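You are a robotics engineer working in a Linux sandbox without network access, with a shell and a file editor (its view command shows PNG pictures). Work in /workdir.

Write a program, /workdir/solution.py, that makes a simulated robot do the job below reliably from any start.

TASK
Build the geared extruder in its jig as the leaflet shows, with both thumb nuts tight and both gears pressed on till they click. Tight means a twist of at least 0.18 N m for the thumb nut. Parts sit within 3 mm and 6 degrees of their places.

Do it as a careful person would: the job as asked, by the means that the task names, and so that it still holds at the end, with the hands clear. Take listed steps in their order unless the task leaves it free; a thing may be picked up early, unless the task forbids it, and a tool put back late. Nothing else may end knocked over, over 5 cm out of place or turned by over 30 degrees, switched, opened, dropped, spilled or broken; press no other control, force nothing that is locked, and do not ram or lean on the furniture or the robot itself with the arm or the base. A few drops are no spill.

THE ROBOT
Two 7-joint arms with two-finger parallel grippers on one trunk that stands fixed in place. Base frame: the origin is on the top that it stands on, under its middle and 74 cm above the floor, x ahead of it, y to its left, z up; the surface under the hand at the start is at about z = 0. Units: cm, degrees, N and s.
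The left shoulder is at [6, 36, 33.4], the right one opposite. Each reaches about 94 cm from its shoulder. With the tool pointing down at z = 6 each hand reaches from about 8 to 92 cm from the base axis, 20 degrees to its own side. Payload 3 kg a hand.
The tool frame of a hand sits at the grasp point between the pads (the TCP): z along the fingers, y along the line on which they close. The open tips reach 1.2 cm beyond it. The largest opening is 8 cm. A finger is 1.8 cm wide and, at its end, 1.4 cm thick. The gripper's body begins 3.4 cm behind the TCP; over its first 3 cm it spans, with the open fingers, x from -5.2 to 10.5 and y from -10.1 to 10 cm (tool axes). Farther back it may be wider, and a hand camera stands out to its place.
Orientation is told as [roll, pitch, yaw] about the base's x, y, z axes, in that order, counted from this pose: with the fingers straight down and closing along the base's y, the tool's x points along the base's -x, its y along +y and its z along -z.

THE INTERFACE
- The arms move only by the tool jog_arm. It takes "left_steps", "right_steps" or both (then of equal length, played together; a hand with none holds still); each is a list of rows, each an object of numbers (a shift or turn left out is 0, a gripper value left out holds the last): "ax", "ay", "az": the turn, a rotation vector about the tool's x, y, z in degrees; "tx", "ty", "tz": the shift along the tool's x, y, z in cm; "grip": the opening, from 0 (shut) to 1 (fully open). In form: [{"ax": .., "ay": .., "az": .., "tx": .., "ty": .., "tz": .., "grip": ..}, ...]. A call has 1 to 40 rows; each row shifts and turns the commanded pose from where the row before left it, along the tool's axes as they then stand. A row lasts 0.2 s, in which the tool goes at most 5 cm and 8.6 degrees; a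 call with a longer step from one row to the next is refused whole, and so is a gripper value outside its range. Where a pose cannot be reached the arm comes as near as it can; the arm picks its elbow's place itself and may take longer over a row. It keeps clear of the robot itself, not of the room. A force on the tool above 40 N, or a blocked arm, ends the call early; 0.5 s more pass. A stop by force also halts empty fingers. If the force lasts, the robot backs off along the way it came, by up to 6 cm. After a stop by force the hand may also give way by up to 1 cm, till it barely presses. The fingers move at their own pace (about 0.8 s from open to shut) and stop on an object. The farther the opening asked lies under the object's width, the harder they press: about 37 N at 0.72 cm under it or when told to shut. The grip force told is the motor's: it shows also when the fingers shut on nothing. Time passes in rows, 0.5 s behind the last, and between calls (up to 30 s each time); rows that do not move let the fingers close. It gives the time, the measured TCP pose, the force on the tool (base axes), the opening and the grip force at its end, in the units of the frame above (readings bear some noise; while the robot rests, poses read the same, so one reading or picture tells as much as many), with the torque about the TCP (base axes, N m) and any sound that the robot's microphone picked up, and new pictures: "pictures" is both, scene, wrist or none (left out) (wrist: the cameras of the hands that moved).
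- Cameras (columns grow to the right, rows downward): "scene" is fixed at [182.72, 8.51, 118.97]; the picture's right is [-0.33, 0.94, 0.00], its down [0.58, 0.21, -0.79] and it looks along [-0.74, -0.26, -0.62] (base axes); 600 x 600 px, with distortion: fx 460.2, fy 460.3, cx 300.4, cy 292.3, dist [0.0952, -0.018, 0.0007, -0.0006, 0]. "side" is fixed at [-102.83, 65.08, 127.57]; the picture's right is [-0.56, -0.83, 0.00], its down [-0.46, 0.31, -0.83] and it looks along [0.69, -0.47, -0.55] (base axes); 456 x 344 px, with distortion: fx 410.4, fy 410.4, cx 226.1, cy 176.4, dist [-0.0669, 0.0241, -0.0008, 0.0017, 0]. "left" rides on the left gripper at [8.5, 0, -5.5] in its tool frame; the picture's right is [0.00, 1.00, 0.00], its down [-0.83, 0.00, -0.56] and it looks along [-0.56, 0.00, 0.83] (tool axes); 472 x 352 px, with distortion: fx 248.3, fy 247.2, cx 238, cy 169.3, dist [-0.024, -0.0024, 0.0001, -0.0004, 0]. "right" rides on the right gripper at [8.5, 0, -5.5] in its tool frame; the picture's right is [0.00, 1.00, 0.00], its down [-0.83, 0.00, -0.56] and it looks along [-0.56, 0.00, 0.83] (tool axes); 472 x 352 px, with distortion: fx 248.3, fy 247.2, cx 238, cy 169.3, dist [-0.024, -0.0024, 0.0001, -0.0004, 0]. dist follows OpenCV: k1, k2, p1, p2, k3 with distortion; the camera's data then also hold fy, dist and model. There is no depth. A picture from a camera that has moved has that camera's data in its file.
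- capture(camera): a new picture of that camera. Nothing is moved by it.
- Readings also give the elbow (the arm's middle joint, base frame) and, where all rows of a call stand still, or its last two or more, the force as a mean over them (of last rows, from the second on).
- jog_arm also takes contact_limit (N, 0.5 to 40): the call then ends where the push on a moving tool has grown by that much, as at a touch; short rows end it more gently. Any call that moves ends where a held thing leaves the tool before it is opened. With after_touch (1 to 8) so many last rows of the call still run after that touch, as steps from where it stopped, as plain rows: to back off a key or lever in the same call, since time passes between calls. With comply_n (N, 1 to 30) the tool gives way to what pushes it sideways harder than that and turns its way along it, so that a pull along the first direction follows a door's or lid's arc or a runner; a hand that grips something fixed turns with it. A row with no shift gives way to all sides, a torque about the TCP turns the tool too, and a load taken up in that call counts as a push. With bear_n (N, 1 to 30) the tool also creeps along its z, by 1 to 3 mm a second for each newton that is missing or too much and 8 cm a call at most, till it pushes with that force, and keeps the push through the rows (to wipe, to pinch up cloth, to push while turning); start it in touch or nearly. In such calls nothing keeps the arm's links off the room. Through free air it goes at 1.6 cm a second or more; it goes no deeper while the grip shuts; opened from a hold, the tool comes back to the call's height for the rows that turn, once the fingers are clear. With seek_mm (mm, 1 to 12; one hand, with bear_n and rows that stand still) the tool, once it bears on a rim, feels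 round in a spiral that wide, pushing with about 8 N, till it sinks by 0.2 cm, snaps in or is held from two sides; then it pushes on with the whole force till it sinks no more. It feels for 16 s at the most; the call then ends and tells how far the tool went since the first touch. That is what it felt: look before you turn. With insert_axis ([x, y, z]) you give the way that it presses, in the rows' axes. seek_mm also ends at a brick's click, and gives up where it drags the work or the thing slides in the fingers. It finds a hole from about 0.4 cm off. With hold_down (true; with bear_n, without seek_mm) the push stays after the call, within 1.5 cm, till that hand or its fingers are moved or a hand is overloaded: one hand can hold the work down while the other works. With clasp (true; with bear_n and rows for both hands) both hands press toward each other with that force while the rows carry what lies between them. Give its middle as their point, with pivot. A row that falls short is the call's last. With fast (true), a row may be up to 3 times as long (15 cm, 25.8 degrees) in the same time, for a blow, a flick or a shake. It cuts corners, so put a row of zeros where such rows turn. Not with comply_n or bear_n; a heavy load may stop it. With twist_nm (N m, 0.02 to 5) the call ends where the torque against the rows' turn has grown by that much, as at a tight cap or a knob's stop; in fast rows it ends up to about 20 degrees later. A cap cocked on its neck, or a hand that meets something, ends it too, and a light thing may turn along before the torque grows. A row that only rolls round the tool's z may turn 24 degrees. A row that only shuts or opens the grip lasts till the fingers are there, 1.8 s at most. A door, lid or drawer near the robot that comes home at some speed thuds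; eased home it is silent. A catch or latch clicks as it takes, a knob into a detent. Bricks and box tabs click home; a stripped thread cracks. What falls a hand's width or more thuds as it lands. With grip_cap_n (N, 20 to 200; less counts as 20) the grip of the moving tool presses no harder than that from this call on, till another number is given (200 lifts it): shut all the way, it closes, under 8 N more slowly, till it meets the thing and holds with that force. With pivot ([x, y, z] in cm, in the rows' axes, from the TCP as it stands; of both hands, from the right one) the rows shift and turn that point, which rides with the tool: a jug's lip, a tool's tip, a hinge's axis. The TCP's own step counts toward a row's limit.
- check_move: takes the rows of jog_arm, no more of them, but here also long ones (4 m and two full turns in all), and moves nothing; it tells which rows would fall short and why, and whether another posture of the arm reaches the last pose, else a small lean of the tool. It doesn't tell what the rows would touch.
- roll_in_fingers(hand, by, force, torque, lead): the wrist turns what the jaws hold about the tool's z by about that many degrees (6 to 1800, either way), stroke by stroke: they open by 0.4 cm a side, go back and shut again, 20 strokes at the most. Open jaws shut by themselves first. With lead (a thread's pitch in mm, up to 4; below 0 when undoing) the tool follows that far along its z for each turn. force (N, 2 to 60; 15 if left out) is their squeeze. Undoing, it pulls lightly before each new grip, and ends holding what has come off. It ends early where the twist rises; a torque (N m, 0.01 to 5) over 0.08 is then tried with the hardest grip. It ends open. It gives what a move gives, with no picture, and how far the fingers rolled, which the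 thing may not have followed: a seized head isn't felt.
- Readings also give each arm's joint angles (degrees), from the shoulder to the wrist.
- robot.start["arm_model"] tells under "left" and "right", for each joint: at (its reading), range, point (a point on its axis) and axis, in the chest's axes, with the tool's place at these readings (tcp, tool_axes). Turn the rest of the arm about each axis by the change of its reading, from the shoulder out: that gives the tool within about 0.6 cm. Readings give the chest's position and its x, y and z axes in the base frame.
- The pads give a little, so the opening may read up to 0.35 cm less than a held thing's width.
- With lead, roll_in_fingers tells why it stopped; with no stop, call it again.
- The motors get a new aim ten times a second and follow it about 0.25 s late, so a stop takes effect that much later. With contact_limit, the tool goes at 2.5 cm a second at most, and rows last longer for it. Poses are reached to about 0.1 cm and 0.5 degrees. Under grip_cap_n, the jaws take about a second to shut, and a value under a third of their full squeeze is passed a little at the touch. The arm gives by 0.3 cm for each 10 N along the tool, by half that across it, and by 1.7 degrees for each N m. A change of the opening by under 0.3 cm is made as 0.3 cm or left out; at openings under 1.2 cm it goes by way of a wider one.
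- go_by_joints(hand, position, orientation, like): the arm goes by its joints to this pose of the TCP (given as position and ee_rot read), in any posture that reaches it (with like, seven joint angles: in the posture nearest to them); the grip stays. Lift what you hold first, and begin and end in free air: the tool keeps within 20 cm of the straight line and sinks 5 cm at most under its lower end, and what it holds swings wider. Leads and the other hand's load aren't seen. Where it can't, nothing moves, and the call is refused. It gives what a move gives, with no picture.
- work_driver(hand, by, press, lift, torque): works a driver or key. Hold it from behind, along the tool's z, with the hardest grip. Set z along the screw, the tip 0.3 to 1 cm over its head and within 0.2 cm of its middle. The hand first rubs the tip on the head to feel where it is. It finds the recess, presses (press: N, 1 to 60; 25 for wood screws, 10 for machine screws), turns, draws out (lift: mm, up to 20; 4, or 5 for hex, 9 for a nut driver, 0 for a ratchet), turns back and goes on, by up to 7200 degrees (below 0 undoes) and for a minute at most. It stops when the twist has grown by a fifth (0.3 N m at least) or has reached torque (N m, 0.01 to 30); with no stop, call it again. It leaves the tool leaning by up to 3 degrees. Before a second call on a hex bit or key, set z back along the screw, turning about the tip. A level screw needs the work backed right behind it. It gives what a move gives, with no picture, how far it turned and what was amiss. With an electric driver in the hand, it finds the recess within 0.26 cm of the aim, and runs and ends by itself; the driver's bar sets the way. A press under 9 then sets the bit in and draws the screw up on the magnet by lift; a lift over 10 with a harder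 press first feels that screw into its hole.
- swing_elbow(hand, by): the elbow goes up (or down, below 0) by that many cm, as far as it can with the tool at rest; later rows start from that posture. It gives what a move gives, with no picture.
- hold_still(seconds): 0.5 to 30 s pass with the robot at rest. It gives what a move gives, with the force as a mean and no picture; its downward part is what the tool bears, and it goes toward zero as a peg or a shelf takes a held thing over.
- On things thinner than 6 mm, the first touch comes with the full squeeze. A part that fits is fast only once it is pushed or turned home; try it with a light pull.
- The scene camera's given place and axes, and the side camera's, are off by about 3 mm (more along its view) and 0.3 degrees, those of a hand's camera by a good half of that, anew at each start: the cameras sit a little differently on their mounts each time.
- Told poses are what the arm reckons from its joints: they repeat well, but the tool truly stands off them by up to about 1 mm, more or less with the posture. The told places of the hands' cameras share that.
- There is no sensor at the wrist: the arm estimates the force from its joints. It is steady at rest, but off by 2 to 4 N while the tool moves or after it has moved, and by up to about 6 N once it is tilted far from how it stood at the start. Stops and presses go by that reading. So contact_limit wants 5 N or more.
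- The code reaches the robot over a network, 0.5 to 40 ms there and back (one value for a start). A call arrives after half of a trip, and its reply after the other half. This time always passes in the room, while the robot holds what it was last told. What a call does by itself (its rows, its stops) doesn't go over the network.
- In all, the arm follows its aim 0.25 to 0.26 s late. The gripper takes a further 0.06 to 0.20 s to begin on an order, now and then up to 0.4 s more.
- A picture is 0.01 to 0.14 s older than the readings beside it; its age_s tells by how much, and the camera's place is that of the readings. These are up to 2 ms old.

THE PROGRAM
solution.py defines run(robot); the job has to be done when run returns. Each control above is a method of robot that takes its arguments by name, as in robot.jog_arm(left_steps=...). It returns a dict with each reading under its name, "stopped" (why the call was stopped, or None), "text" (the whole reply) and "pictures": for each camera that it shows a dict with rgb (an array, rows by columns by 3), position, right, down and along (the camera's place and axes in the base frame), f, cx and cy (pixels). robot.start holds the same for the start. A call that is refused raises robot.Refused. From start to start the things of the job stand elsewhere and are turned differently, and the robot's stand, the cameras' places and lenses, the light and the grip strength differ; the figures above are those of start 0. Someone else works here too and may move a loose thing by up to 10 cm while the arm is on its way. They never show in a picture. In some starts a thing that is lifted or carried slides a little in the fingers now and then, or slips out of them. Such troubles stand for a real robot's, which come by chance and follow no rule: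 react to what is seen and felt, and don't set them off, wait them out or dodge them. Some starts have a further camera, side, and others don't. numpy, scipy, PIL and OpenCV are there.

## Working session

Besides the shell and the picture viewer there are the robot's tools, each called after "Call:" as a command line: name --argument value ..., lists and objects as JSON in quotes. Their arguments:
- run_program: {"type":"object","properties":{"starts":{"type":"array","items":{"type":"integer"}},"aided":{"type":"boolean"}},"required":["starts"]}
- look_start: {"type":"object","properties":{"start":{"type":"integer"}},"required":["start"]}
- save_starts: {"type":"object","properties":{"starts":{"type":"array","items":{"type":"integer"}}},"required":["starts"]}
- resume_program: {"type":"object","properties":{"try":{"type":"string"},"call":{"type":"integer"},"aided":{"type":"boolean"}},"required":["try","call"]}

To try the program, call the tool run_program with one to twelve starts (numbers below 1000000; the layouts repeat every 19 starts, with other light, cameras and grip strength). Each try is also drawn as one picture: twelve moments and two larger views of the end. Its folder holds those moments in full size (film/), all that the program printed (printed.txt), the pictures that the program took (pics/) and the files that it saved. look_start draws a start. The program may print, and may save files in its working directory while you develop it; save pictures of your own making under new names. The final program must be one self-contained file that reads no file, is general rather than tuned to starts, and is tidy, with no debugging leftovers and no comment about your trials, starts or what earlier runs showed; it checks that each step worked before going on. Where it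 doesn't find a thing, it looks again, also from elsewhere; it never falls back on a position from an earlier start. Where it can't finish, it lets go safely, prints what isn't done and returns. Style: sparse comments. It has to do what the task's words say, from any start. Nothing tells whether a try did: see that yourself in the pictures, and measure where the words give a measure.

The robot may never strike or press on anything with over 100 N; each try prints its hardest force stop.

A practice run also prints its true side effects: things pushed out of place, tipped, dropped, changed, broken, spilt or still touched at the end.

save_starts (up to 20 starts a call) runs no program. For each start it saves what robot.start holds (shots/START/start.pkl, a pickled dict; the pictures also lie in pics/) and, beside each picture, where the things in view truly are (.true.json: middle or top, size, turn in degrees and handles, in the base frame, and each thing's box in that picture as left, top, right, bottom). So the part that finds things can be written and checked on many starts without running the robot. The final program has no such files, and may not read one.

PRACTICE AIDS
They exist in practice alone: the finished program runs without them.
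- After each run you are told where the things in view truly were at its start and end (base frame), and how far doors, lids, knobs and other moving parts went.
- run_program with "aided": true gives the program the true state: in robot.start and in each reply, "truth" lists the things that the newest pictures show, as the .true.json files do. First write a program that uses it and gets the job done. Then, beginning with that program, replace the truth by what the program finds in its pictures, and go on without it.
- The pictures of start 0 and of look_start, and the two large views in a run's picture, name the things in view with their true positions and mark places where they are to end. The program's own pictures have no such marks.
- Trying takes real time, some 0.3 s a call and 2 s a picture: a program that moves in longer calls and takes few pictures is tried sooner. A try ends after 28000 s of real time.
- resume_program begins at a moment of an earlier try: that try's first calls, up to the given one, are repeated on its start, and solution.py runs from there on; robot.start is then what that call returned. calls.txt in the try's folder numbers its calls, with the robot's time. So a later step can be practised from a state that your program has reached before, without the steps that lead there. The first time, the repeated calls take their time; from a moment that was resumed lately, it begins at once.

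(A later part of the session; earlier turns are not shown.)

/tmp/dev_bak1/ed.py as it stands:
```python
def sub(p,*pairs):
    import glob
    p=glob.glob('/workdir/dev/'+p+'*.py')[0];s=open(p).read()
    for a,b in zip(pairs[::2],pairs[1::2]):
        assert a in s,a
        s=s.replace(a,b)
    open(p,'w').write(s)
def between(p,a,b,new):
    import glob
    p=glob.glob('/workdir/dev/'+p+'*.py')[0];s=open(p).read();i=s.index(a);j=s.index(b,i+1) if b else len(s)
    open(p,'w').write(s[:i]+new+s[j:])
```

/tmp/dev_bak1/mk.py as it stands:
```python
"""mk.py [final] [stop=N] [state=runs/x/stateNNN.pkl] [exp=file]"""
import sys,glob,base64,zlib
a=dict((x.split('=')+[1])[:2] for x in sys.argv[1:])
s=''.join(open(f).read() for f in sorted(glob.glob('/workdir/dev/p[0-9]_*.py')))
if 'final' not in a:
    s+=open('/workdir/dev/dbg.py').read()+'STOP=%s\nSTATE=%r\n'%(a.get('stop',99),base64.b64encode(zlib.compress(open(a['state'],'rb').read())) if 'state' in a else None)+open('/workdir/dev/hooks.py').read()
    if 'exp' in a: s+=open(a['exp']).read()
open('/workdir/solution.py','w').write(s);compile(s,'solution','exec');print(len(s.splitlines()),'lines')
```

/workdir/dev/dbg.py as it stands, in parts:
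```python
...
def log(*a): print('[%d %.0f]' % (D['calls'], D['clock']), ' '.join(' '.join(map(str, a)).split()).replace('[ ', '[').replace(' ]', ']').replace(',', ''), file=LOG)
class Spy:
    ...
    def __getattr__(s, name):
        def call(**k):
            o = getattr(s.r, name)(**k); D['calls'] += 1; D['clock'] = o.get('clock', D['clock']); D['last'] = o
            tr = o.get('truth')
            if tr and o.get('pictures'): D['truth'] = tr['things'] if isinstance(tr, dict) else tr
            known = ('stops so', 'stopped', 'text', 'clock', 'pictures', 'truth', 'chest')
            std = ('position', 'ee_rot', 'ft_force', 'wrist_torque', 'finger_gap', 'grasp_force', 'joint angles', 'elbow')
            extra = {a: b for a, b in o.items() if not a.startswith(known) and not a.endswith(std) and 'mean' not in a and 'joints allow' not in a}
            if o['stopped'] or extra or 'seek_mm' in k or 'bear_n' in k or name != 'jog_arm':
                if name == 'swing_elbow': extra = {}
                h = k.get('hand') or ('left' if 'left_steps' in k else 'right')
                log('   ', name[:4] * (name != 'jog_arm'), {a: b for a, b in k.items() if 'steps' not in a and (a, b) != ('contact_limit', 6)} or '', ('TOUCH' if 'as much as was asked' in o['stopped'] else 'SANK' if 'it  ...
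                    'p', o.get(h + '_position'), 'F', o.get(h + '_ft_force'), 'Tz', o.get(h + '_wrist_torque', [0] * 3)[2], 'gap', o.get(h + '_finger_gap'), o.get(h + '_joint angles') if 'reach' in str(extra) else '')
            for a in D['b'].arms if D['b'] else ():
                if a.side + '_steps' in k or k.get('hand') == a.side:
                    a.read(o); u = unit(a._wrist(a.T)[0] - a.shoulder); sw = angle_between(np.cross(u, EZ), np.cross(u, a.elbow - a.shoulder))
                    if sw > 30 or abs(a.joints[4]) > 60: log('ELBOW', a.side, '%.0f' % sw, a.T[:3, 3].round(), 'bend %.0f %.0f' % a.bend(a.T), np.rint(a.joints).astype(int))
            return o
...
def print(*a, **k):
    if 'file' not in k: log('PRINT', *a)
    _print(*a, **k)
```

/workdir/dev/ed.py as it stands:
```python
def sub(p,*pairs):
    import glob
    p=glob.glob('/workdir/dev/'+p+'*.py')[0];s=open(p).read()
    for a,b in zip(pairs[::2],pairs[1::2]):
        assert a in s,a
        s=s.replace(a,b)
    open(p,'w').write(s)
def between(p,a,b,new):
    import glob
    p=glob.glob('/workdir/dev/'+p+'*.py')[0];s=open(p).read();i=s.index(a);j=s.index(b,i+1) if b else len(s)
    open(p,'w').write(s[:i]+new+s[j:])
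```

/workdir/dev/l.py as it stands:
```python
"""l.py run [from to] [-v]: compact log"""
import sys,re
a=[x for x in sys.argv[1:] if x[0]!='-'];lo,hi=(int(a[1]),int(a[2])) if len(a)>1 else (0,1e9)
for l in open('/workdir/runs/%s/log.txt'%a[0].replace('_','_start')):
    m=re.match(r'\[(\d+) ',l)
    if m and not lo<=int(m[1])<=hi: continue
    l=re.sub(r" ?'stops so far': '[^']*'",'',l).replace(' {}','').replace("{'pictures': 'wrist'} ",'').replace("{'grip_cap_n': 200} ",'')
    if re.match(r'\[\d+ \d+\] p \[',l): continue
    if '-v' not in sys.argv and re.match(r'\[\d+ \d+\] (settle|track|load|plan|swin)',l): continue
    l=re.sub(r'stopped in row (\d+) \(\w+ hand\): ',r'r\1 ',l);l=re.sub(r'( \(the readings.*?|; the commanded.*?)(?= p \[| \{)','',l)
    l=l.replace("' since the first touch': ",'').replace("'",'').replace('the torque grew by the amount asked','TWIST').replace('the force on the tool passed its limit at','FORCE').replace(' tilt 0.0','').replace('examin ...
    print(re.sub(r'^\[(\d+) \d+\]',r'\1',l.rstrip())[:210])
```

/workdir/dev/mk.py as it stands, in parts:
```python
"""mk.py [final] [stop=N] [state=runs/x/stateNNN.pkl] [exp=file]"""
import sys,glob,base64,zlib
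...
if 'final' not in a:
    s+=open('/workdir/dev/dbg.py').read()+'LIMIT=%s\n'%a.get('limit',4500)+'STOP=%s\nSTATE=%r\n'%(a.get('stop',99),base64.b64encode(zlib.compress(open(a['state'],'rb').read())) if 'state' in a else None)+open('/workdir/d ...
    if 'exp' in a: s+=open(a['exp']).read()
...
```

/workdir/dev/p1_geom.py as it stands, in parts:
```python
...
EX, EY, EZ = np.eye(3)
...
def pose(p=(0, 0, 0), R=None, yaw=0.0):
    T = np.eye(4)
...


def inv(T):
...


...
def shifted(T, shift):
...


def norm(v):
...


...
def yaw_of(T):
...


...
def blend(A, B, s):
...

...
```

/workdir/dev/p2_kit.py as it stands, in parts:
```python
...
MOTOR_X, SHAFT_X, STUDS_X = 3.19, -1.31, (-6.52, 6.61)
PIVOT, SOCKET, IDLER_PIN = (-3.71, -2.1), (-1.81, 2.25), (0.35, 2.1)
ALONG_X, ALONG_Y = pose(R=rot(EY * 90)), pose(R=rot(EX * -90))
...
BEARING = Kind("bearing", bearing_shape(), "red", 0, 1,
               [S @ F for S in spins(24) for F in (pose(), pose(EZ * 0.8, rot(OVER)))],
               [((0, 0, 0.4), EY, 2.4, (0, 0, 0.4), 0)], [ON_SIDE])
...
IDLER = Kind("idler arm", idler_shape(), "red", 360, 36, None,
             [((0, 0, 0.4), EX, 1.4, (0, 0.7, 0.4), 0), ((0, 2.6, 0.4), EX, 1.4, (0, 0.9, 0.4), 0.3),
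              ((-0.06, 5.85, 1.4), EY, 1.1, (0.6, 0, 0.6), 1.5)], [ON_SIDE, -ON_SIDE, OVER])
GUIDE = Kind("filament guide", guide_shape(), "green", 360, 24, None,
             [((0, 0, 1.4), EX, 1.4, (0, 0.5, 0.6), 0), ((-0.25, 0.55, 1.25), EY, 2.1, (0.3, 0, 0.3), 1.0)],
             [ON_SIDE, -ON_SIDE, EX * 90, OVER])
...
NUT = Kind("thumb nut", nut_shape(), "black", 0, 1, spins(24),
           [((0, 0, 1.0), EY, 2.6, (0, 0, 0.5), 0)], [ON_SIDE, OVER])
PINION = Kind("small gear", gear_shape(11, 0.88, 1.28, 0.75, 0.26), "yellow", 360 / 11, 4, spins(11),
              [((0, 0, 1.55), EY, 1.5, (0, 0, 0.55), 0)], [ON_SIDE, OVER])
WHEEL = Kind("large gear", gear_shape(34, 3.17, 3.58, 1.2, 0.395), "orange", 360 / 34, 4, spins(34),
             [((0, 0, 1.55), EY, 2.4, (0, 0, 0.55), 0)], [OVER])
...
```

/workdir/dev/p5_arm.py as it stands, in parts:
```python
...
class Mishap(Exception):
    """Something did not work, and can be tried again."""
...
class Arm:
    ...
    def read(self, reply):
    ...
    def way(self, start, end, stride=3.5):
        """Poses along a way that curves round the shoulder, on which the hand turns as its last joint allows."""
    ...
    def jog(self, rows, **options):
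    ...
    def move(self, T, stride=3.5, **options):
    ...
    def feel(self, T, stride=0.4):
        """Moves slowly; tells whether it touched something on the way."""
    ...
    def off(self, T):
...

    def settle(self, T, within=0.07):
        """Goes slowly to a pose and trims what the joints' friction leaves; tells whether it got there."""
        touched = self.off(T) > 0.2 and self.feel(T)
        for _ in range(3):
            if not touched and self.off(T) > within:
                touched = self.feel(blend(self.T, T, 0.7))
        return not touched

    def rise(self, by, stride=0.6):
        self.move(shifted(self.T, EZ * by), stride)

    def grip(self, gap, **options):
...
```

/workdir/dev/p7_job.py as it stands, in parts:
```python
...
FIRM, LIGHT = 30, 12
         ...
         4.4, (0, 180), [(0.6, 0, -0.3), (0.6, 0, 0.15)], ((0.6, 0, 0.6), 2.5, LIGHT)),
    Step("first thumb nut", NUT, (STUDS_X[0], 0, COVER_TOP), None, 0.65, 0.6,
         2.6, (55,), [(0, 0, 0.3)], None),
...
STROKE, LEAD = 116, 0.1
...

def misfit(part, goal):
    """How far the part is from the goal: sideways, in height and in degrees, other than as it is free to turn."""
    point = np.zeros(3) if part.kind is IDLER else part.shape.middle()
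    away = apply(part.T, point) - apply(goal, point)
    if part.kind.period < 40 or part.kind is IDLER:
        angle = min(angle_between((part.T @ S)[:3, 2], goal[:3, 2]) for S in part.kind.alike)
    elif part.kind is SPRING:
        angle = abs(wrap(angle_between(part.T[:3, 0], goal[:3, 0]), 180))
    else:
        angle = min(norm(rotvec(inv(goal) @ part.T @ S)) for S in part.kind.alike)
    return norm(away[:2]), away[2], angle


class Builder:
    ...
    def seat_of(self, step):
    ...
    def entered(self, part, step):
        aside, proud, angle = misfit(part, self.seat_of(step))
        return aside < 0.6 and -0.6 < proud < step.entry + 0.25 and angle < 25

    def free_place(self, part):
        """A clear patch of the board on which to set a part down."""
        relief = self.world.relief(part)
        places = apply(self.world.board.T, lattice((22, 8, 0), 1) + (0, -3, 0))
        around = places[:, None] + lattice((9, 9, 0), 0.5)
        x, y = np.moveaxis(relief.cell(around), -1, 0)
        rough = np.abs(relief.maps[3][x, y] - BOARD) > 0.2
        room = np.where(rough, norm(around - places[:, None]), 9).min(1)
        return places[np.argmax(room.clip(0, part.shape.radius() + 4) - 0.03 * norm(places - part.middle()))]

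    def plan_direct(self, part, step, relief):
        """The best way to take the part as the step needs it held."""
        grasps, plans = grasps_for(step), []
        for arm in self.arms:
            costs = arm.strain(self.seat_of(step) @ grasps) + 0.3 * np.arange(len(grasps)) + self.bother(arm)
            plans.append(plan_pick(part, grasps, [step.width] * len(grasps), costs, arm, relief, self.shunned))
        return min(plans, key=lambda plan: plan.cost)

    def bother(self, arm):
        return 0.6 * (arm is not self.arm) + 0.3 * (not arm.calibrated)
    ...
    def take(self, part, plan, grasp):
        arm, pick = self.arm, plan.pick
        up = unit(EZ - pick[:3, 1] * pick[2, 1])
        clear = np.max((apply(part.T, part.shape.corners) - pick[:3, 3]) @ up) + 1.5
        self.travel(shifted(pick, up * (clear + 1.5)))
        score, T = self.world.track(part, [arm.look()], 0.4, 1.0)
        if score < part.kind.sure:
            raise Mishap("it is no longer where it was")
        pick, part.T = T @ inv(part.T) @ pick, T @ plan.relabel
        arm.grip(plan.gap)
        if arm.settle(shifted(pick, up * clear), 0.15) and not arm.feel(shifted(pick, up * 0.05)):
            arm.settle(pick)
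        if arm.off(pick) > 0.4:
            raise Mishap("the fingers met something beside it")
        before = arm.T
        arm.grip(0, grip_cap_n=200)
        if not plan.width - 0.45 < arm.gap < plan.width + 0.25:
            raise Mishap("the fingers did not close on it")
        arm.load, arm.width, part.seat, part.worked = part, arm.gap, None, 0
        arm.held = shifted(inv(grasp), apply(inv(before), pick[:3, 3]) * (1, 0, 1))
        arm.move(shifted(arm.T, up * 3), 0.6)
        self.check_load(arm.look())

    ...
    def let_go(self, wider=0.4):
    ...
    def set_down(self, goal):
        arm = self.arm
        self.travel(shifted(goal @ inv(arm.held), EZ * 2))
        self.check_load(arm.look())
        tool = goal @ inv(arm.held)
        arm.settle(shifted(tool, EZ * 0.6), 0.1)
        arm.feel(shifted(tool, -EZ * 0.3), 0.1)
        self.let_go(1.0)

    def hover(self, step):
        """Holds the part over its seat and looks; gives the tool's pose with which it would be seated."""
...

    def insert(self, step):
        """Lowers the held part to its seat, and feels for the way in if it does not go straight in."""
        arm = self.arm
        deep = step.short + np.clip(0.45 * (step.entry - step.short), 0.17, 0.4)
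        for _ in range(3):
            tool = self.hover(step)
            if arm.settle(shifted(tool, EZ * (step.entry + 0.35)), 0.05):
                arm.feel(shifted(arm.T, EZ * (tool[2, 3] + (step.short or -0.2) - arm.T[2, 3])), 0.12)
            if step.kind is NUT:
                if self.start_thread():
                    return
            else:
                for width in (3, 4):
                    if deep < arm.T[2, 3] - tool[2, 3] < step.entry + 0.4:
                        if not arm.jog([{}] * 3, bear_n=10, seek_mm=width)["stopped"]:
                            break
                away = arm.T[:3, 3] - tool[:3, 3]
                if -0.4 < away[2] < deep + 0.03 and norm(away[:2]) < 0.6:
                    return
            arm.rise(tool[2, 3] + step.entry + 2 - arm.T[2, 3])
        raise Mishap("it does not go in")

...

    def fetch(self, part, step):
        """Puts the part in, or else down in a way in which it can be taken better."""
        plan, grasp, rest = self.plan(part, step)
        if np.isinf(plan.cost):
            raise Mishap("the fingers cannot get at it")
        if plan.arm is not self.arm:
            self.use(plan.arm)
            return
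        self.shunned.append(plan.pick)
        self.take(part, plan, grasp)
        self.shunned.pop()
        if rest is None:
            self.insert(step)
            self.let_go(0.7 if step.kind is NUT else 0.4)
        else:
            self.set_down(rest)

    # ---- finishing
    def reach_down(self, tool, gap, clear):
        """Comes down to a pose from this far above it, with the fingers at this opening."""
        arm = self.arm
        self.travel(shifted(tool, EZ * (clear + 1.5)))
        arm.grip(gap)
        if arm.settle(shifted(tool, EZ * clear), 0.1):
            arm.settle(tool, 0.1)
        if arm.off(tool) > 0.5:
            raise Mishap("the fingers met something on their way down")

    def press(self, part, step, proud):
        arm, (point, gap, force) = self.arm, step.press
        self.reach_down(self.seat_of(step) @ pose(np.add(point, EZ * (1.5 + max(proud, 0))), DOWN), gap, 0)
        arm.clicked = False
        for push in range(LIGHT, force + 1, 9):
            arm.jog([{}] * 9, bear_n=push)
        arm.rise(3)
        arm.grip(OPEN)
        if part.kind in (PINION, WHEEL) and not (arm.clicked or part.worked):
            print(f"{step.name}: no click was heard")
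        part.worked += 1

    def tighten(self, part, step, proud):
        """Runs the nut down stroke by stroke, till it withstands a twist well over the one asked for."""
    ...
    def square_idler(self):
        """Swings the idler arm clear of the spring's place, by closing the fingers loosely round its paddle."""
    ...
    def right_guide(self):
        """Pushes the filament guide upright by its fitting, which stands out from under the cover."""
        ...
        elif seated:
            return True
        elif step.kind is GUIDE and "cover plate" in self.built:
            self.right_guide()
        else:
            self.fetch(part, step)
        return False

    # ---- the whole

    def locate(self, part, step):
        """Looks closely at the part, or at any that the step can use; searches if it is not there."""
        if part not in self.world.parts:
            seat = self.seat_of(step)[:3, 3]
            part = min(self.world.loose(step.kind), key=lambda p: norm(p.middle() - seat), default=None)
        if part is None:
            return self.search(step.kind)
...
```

```bash
cd /workdir && python3 - <<'E'
import sys;sys.path.insert(0,'dev')
from ed import *
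sub('p2','(0.35, 2.1)','(0.32, 2.1)')
sub('p5','''        self.move(shifted(self.T, EZ * by), stride)
''','''        goal = shifted(self.T, EZ * by)
        if all(self.move(goal, stride)["stopped"] for _ in range(3)):
            raise Mishap("the hand cannot be raised")
''')
between('p7','    def insert(','    def fetch(','''    def caught(self):
        """Whether the held part is stopped on both sides, and so has gone onto its pin or stud."""
        arm, here, stops = self.arm, self.arm.T, []
        for side in (1, -1):
            if arm.feel(here @ pose(EY * 0.55 * side), 0.05):
                stops.append(arm.T)
        arm.feel(blend(*stops, 0.5) if len(stops) == 2 else here, 0.1)
        return len(stops) == 2

    def insert(self, step):
        """Lowers the held part to its seat, and feels for the way in if it does not go straight in."""
        arm = self.arm
        deep = step.short + np.clip(0.45 * (step.entry - step.short), 0.17, 0.4)
        for _ in range(3):
            tool, found = self.hover(step), False
            if arm.settle(shifted(tool, EZ * (step.entry + 0.35)), 0.05):
                arm.feel(shifted(arm.T, EZ * (tool[2, 3] + (step.short or -0.2) - arm.T[2, 3])), 0.12)
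            for width in (2,) if step.kind is NUT else (3, 4):
                if deep < arm.T[2, 3] - tool[2, 3] < step.entry + 0.4:
                    found = arm.jog([{}] * 3, bear_n=9, seek_mm=width)["stopped"]
                    if not found:
                        arm.jog([{}] * 5, bear_n=1)
                        break
            away = arm.T[:3, 3] - tool[:3, 3]
            if norm(away[:2]) < 0.6 and away[2] > -0.4:
                if away[2] < deep + 0.03 or (found and step.kind is NUT) or (sticks(step) and self.caught()):
                    return
            arm.rise(step.entry + 2 - away[2])
        raise Mishap("it does not go in")

''')
sub('p7','''        if rest is None:
            self.insert(step)
            self.let_go(0.7 if step.kind is NUT else 0.4)
        else:
            self.set_down(rest)
''','''        if rest is not None:
            self.set_down(rest)
            return
        self.insert(step)
        if step.kind is NUT:
            self.arm.jog([{"az": STROKE / 14}] * 14, bear_n=5)
        self.let_go(0.7 if step.kind is NUT else 0.4)
''','None, 0.65, 0.6,','None, 0.65, 0,',
'''def misfit(''','''def sticks(step):
    """Whether the part, once started, would take the kit along if it were lifted."""
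    return step.kind in (BEARING, NUT, PINION, WHEEL)


def misfit(''',
'''        for push in range(LIGHT, force + 1, 9):
''','''        for push in (*range(LIGHT, force + 1, 9), 1):
''')
between('p7','''        aside, proud, angle = misfit(part, self.seat_of(step))
        inside =''','    # ---- the whole','''        aside, proud, angle = misfit(part, self.seat_of(step))
        inside = self.entered(part, step) and aside < 0.4 and angle < 15
        seated = inside and proud < 0.25 and angle < 10
        stuck = inside and sticks(step) and (proud < step.entry - 0.12 or step.kind is NUT)
        due = inside and part.worked < (1 if seated else 2 + stuck)
        if inside and step.kind is IDLER and not -4.5 < yaw_of(inv(self.world.frame.T) @ part.T) < 0.6:
            self.square_idler()
        elif due and step.kind is NUT:
            self.tighten(part, step, proud)
        elif due and step.press and (sticks(step) or proud > 0.18):
            self.press(part, step, proud)
        elif seated:
            return True
        elif stuck:
            raise Mishap("it sticks short of its seat")
        elif step.kind is GUIDE and "cover plate" in self.built:
            self.right_guide()
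        else:
            self.fetch(part, step)
        return False

''')
s=open('dev/dbg.py').read()
s=s.replace("if o['stopped'] or extra or 'seek_mm' in k or 'bear_n' in k or name != 'jog_arm':","if o['stopped'] or extra or 'seek_mm' in k or k.get('bear_n') in (1, 30) or name != 'jog_arm':")
open('dev/dbg.py','w').write(s)
E
python3 dev/l.py 024_2 0 327 | grep -v "bear_n: \(12\|21\|30\)"| cut -c1-150 | grep -v "^[0-9]* spot"; grep -h "track frame" runs/024_start{0,6}/log.txt | awk '{print $5}' | sort | tr '\n' ' '
```

```text
13 calibrated left [47.66 6. 0.8] yaw -0.0 mount [8.33 -0.12 -5.45]
22 === STEP 0 motor real 91
25 ELBOW left 33 [61. -10. 12.] bend 51 0 [12 52 38 84 -36 57 -42]
27 ex motor 0.62 [60.58 -10.53 0.76] yaw 27.0 | true [60.6 -10.5 4.0] yaw -153.0 tilt 0 err [-0.02 -0.03 -0.03]
40 TOUCH p [50.88 5.96 4.71] F [1.3 -0.6 -1.7] Tz -0.13 gap 4.17
40 inserted None at [0.02 -0.01 0.1] yaw 0.2
47 ex motor 0.56 [50.82 5.91 1.3] yaw 0.7 | true [50.8 6.0 4.5] yaw -89.0 tilt 0 err [0.02 -0.09 0.]
47 MISFIT [0.06 -0. 0.66] kit [3.17 -0.06 0.5] yaw 0.7
47 === STEP 1 shaft bearing real 201
51 ex bearing 0.75 [70.15 -3.02 1.68] yaw -12.0 | true [70.2 -3.0 2.0] yaw -180.0 tilt 0 err [-0.05 -0.02 0.08]
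66 TOUCH p [46.39 6.02 4.89] F [1.5 -1.0 2.5] Tz 0.01 gap 2.24
67 {bear_n: 10 seek_mm: 3} {[-0.12 0.0 -0.22]} p [46.27 6.0 4.66] F [-1.9 -10.7 8.4] Tz 0.08 gap 2.24
67 inserted None at [-0.1 0.03 0.07] yaw 1.5 tilt 1.4
74 ex bearing 0.81 [46.27 6.06 3.11] yaw -12.0 | true [46.3 6.1 3.5] yaw -124.0 tilt 1 err [-0.03 -0.04 0.01]
74 MISFIT [0.03 0.11 0.] kit [-1.3 -0.03 2.31] yaw -12.0
74 >> press
86 ex bearing 0.80 [46.35 6.04 3.06] yaw -12.0 | true [46.4 6.0 3.4] yaw -124.0 tilt 0 err [-0.05 0.04 0.06]
86 MISFIT [0.05 0.06 0.] kit [-1.27 -0.03 2.26] yaw -12.1
86 === STEP 2 drive shaft real 407
90 ex drive shaft 0.68 [64.1 -2.99 1.] yaw -12.0 | true [64.1 -3.0 3.4] yaw -180.0 tilt 0 err [-0. 0.01 -0.]
102 TOUCH p [46.37 6.03 7.07] F [1.0 -2.2 2.9] Tz -0.15 gap 0.76
102 inserted None at [0. 0.03 0.12] yaw 0.3 tilt 0.3
109 ex drive shaft 0.48 [46.38 6.02 3.07] yaw -11.6 | true [46.4 6.0 5.5] yaw -105.0 tilt 0 err [-0.02 0.02 -0.03]
109 MISFIT [0.03 0.07 0.] kit [-1.24 -0.04 2.27] yaw -11.6
109 === STEP 3 idler arm real 478
113 ex idler arm 0.75 [79.49 0.53 0.81] yaw -26.0 | true [80.8 3.1 1.8] yaw 154.0 tilt 0 err [-0.05 -0.01 0.]
123 >> set_down
127 TOUCH p [58.38 1.07 3.0] F [1.8 -0.9 2.5] Tz 0.06 gap 1.01
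134 ex idler arm 0.72 [58.73 -4.8 0.79] yaw 0.3 | true [58.7 -1.9 1.8] yaw -180.0 tilt 0 err [0.03 -0.05 -0.01]
150 inserted None at [0.03 0.01 0.23] yaw -0.1 tilt 0.3
157 ex idler arm 0.74 [43.94 3.96 2.99] yaw -0.4 | true [44.0 6.8 4.0] yaw 180.0 tilt 0 err [-0.03 0.02 -0.02]
157 MISFIT [0.02 -0.01 0.] kit [-3.69 -2.11 2.19] yaw -0.5
157 === STEP 4 idler bearing real 640
167 calibrated right [47.68 6.07 0.8] yaw -0.2 mount [8.6 0.11 -5.75]
172 ex bearing 0.73 [75.65 -3.01 1.68] yaw 12.0 | true [75.6 -3.0 2.0] yaw -180.0 tilt 0 err [0.05 -0.01 0.08]
188 TOUCH p [44.46 6.14 6.39] F [0.5 0.9 -0.2] Tz -0.08 gap 2.21
189 {bear_n: 10 seek_mm: 3} SANK {[-0.46 -0.25 -0.47]} p [44.06 5.93 5.91] F [1.8 2.0 -0.2] Tz -0.07 gap 2.21
189 inserted None at [-0.37 -0.11 0.6] yaw -0.2 tilt 0.8
196 ex bearing 0.78 [44.02 5.9 4.4] yaw -0.4 | true [44.0 5.9 4.7] yaw 106.0 tilt 1 err [0.02 0. 0.1]
196 MISFIT [0.3 0.6 0.] kit [-3.61 -0.1 3.6] yaw -0.4
196 >> press
208 ex bearing 0.76 [44.1 5.98 3.9] yaw 0.0 | true [44.1 6.0 4.2] yaw 107.0 tilt 0 err [-0. -0.02 0.1]
208 MISFIT [0.26 0.1 0.] kit [-3.59 -0.05 3.1] yaw -0.0
208 === STEP 5 idler arm real 834
212 ex idler arm 0.76 [43.95 3.89 3.] yaw 4.8 | true [43.7 6.7 4.0] yaw -175.0 tilt 0 err [0.02 0.03 -0.01]
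212 MISFIT [0.07 -0. 0.] kit [-3.76 -2.15 2.2] yaw 4.8
212 >> square_idler
225 ex idler arm 0.74 [43.94 3.88 3.02] yaw -1.7 | true [44.0 6.7 4.0] yaw 179.0 tilt 0 err [0.04 0.03 0.01]
225 MISFIT [0.05 0.02 0.] kit [-3.74 -2.13 2.22] yaw -1.8
225 === STEP 6 spring real 878
231 ex spring 0.62 [52.85 13.04 1.47] yaw 87.7 tilt 15.0 | true [52.9 13.0 1.4] yaw -93.0 tilt 12 err [-0.05 0.04 0.07]
239 >> set_down
243 TOUCH p [25.71 2.02 2.26] F [0.7 -0.2 2.0] Tz 0.03 gap 1.04
250 ex spring 0.60 [25.71 2.02 1.36] yaw 89.9 | true [25.7 2.0 1.4] yaw -90.0 tilt 11 err [0.01 0.02 -0.04]
265 inserted None at [0.02 0.01 0.58] yaw -0.1 tilt 0.3
272 ex spring 0.57 [41.91 8.01 3.43] yaw -0.7 | true [42.0 8.1 3.6] yaw 1.0 tilt 11 err [-0.09 -0.09 -0.17]
272 MISFIT [0.14 -0.17 0.97] kit [-5.74 2.01 2.63] yaw -1.0
272 === STEP 7 filament guide real 1005
278 ex filament guide 0.79 [76.18 -12.34 0.83] yaw 21.9 | true [75.9 -11.9 1.8] yaw -158.0 tilt 0 err [0.09 0.04 0.03]
293 inserted None at [0.01 0.04 0.16] yaw -0.3 tilt 0.4
300 ex filament guide 0.67 [45.91 8.23 3.06] yaw -1.7 | true [45.9 8.8 4.0] yaw -180.0 tilt 0 err [0.02 -0.06 0.06]
300 MISFIT [0.08 0.07 1.77] kit [-1.76 2.2 2.27] yaw -1.8
300 === STEP 8 spring real 1080
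304 ex spring 0.64 [41.94 8.08 3.56] yaw 3.7 | true [42.0 8.1 3.6] yaw 1.0 tilt 11 err [-0.06 -0.02 -0.04]
304 MISFIT [0.17 -0.04 3.62] kit [-5.75 2.08 2.76] yaw 3.6
304 === STEP 9 cover plate real 1094
308 ex cover plate 0.43 [47.69 -8.97 1.83] yaw -0.2 | true [47.7 -9.0 2.1] yaw -180.0 tilt 0 err [-0.01 0.03 0.03]
320 TOUCH p [48.28 6.1 6.23] F [0.4 2.5 -1.0] Tz -0.14 gap 4.31
320 inserted None at [-0.02 0.06 0.09] yaw -0.1 tilt 0.1
327 ex cover plate 0.39 [47.71 6.1 5.3] yaw -0.0 | true [47.7 6.1 5.5] yaw -180.0 tilt 0 err [0.01 0. 0.1]
327 MISFIT [0.04 0.1 0.07] kit [0.01 0.04 4.5] yaw -0.1
327 === STEP 10 first thumb nut real 1166
0.25 0.26 0.26 0.26 0.27 0.28 0.28 0.29 0.31 0.32 0.34 0.34 0.34 0.35 0.35 0.37 0.38 0.38 0.39 0.39 0.39 0.40 0.40 0.41 0.42 0.42 0.44 0.45 0.46 0.47 0.48 0.48 0.49 0.50 0.51 0.52 0.53 0.54 0.54 0.55 0.56 0.56 0.56 0.56 0.60 0.60 0.60 0.61 0.61 0.62 0.62 0.63 0.63 0.63 0.63 0.64 0.64 0.65 0.66 0.66 0.67 0.68 0.68 0.69 
```

```bash
cd /workdir && python3 - <<'E'
import sys;sys.path.insert(0,'dev')
from ed import *
sub('p7','''        aside, proud, angle = misfit(part, self.seat_of(step))
        inside = self.entered(part, step) and aside < 0.4 and angle < 15''','''        _, proud, angle = misfit(part, self.seat_of(step))
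        inside = self.entered(part, step) and angle < 15''')
E
python3 dev/l.py 024_0 187 194 -v | cut -c1-160; python3 dev/l.py 024_1 164 171 -v| cut -c1-160;  python3 dev/l.py 024_2 180 188 -v| cut -c1-160; python3 dev/l.py 024_6 188 195 -v| cut -c1-160; python3 dev/mk.py limit=3600
```

```text
187 load gap 2.20 score 0.73 change [0.02 0.01 0.] [0. -0. 0.] | true [75.7 -3.0 5.0] yaw -180.0 tilt 0 err [-0.03 0.05 0.01]
189 load gap 2.20 score 0.70 change [-0.01 -0. -0.] [-0. -0.01 -0.] | true [44.4 6.1 7.2] yaw 103.0 tilt 0 err [0.04 0.08 0.09]
189 track frame 0.51 moved [0.03 -0.02 0.] 0.0
193 settle [8 -4 0 2] [0 5 -2 1] [-7 2 -4 2] [11 -3 8 4]
194 TOUCH p [44.52 5.99 6.35] F [1.1 0.9 0.9] Tz 0.08 gap 2.2
164 load gap 2.26 score 0.78 change [0.02 -0.01 -0.] [-0. -0.04 -0.] | true [75.7 -3.0 5.0] yaw 180.0 tilt 0 err [-0.01 0.02 0.05]
166 load gap 2.26 score 0.77 change [-0. -0. -0.] [-0. -0.04 -0.] | true [44.5 6.0 7.1] yaw 117.0 tilt 0 err [-0.13 0.04 0.06]
166 track frame 0.59 moved [0. -0. -0.] 0.0
170 settle [-1 9 1 3] [-1 -11 0 2] [5 2 1 6] [-1 5 1 5]
171 TOUCH p [44.34 6.09 6.14] F [-0.8 -0.8 0.7] Tz 0.21 gap 2.26
181 load gap 2.21 score 0.76 change [0.02 -0.01 -0.] [-0. -0.03 -0.] | true [75.7 -3.0 4.9] yaw 179.0 tilt 0 err [-0.01 -0.01 0.11]
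183 load gap 2.21 score 0.73 change [-0. -0. -0.] [-0. -0.03 -0.] | true [44.4 6.1 7.1] yaw 107.0 tilt 0 err [-0. 0.01 0.14]
183 track frame 0.60 moved [0.01 -0.02 0.] 0.0
187 settle [-6 6 4 2] [10 -3 -9 1] [-6 -6 5 4] [5 9 -1 3]
188 TOUCH p [44.46 6.14 6.39] F [0.5 0.9 -0.2] Tz -0.08 gap 2.21
188 settle [2 -1 6 3] [-4 8 -6 3] [5 -5 -1 2]
191 load gap 2.24 score 0.73 change [0.02 -0. -0.] [-0. -0.05 -0.] | true [75.7 -3.0 5.0] yaw 180.0 tilt 0 err [0.02 -0.04 0.06]
193 load gap 2.24 score 0.74 change [0. -0. -0.] [-0. -0.03 -0.] | true [44.5 6.0 7.2] yaw 114.0 tilt 0 err [-0.01 0.04 0.]
193 track frame 0.56 moved [0.03 -0. -0.] -0.0
194 settle [1 0 1 3]
195 TOUCH p [44.5 5.95 6.25] F [1.7 -0.9 1.8] Tz 0.26 gap 2.24
1828 lines
```

```bash
cd /workdir && cat > /tmp/t.py <<'E'
import re,glob,numpy as np
A=[];B=[];F=[]
for f in glob.glob('runs/024_*/log.txt'):
    for l in open(f):
        if '] settle' in l:
            e=[list(map(int,x.split()))[:3] for x in re.findall(r'\[([-\d ]+)\]',l)[1:]]
            if e and np.abs(e).max()<25:
                F.append(e[0])
                for a,b in zip(e,e[1:]):A.append(a);B.append(b)
A,B=np.array(A),np.array(B);print(len(A),np.std(F,0),A.std(0),B.std(0));print(np.linalg.lstsq(A,B,rcond=None)[0].round(2))
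n=np.linalg.norm(A,axis=1)
for lo,hi in((4,7),(7,9),(9,12),(12,16),(16,30)):
    m=(n>=lo)&(n<hi);u=A[m]/n[m,None];print(lo,hi,m.sum(),'along',np.sum(B[m]*u,1).mean().round(1),np.sum(B[m]*u,1).std().round(1),'norm',np.linalg.norm(B[m],axis=1).mean().round(1))
E
python3 /tmp/t.py
```

```text
92 [3.71872238 3.62475956 4.3372433 ] [4.53124002 4.77222192 5.27629789] [4.31109484 4.54774088 4.85112726]
[[-0.43  0.06 -0.08]
 [ 0.04 -0.37 -0.1 ]
 [ 0.04  0.14 -0.5 ]]
4 7 28 along -2.9 5.3 norm 7.5
7 9 27 along -4.1 4.9 norm 7.3
9 12 24 along -4.7 4.2 norm 7.5
12 16 8 along -4.0 6.1 norm 8.3
16 30 0 along nan nan norm nan/tmp/t.py:13: RuntimeWarning: Mean of empty slice.
  m=(n>=lo)&(n<hi);u=A[m]/n[m,None];print(lo,hi,m.sum(),'along',np.sum(B[m]*u,1).mean().round(1),np.sum(B[m]*u,1).std().round(1),'norm',np.linalg.norm(B[m],axis=1).mean().round(1))
numpy/_core/_methods.py:144: RuntimeWarning: invalid value encountered in scalar divide
  ret = ret.dtype.type(ret / rcount)
numpy/_core/_methods.py:222: RuntimeWarning: Degrees of freedom <= 0 for slice
  ret = _var(a, axis=axis, dtype=dtype, out=out, ddof=ddof,
numpy/_core/_methods.py:180: RuntimeWarning: invalid value encountered in divide
  arrmean = um.true_divide(arrmean, div, out=arrmean,
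numpy/_core/_methods.py:214: RuntimeWarning: invalid value encountered in scalar divide
  ret = ret.dtype.type(ret / rcount)
```

```bash
cd /workdir && python3 - <<'E'
import sys,re,glob;sys.path.insert(0,'dev')
from ed import *
between('p5','    def settle(','    def rise(','''    def settle(self, T):
        """Goes slowly to a pose, in a second go if the first falls short; tells whether nothing was in the way."""
        return not any(self.off(T) > 0.14 and self.feel(T) for _ in range(2))

''')
sub('p7','arm.settle(shifted(pick, up * clear), 0.15) and not arm.feel(shifted(pick, up * 0.05)):','arm.settle(shifted(pick, up * clear)):',
'arm.settle(shifted(tool, EZ * 0.6), 0.1)','arm.settle(shifted(tool, EZ * 0.6))','(step.entry + 0.35)), 0.05)','(step.entry + 0.35)))','arm.settle(shifted(tool, EZ * clear), 0.1)','arm.settle(shifted(tool, EZ * clear))','arm.settle(tool, 0.1)','arm.settle(tool)')
E
grep -n "settle(" dev/p7_job.py; python3 dev/mk.py limit=4200
```

```text
283:        if arm.settle(shifted(pick, up * clear)):
284:            arm.settle(pick)
319:        arm.settle(shifted(tool, EZ * 0.6))
347:            if arm.settle(shifted(tool, EZ * (step.entry + 0.35))):
388:        if arm.settle(shifted(tool, EZ * clear)):
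389:            arm.settle(tool)
1824 lines
```

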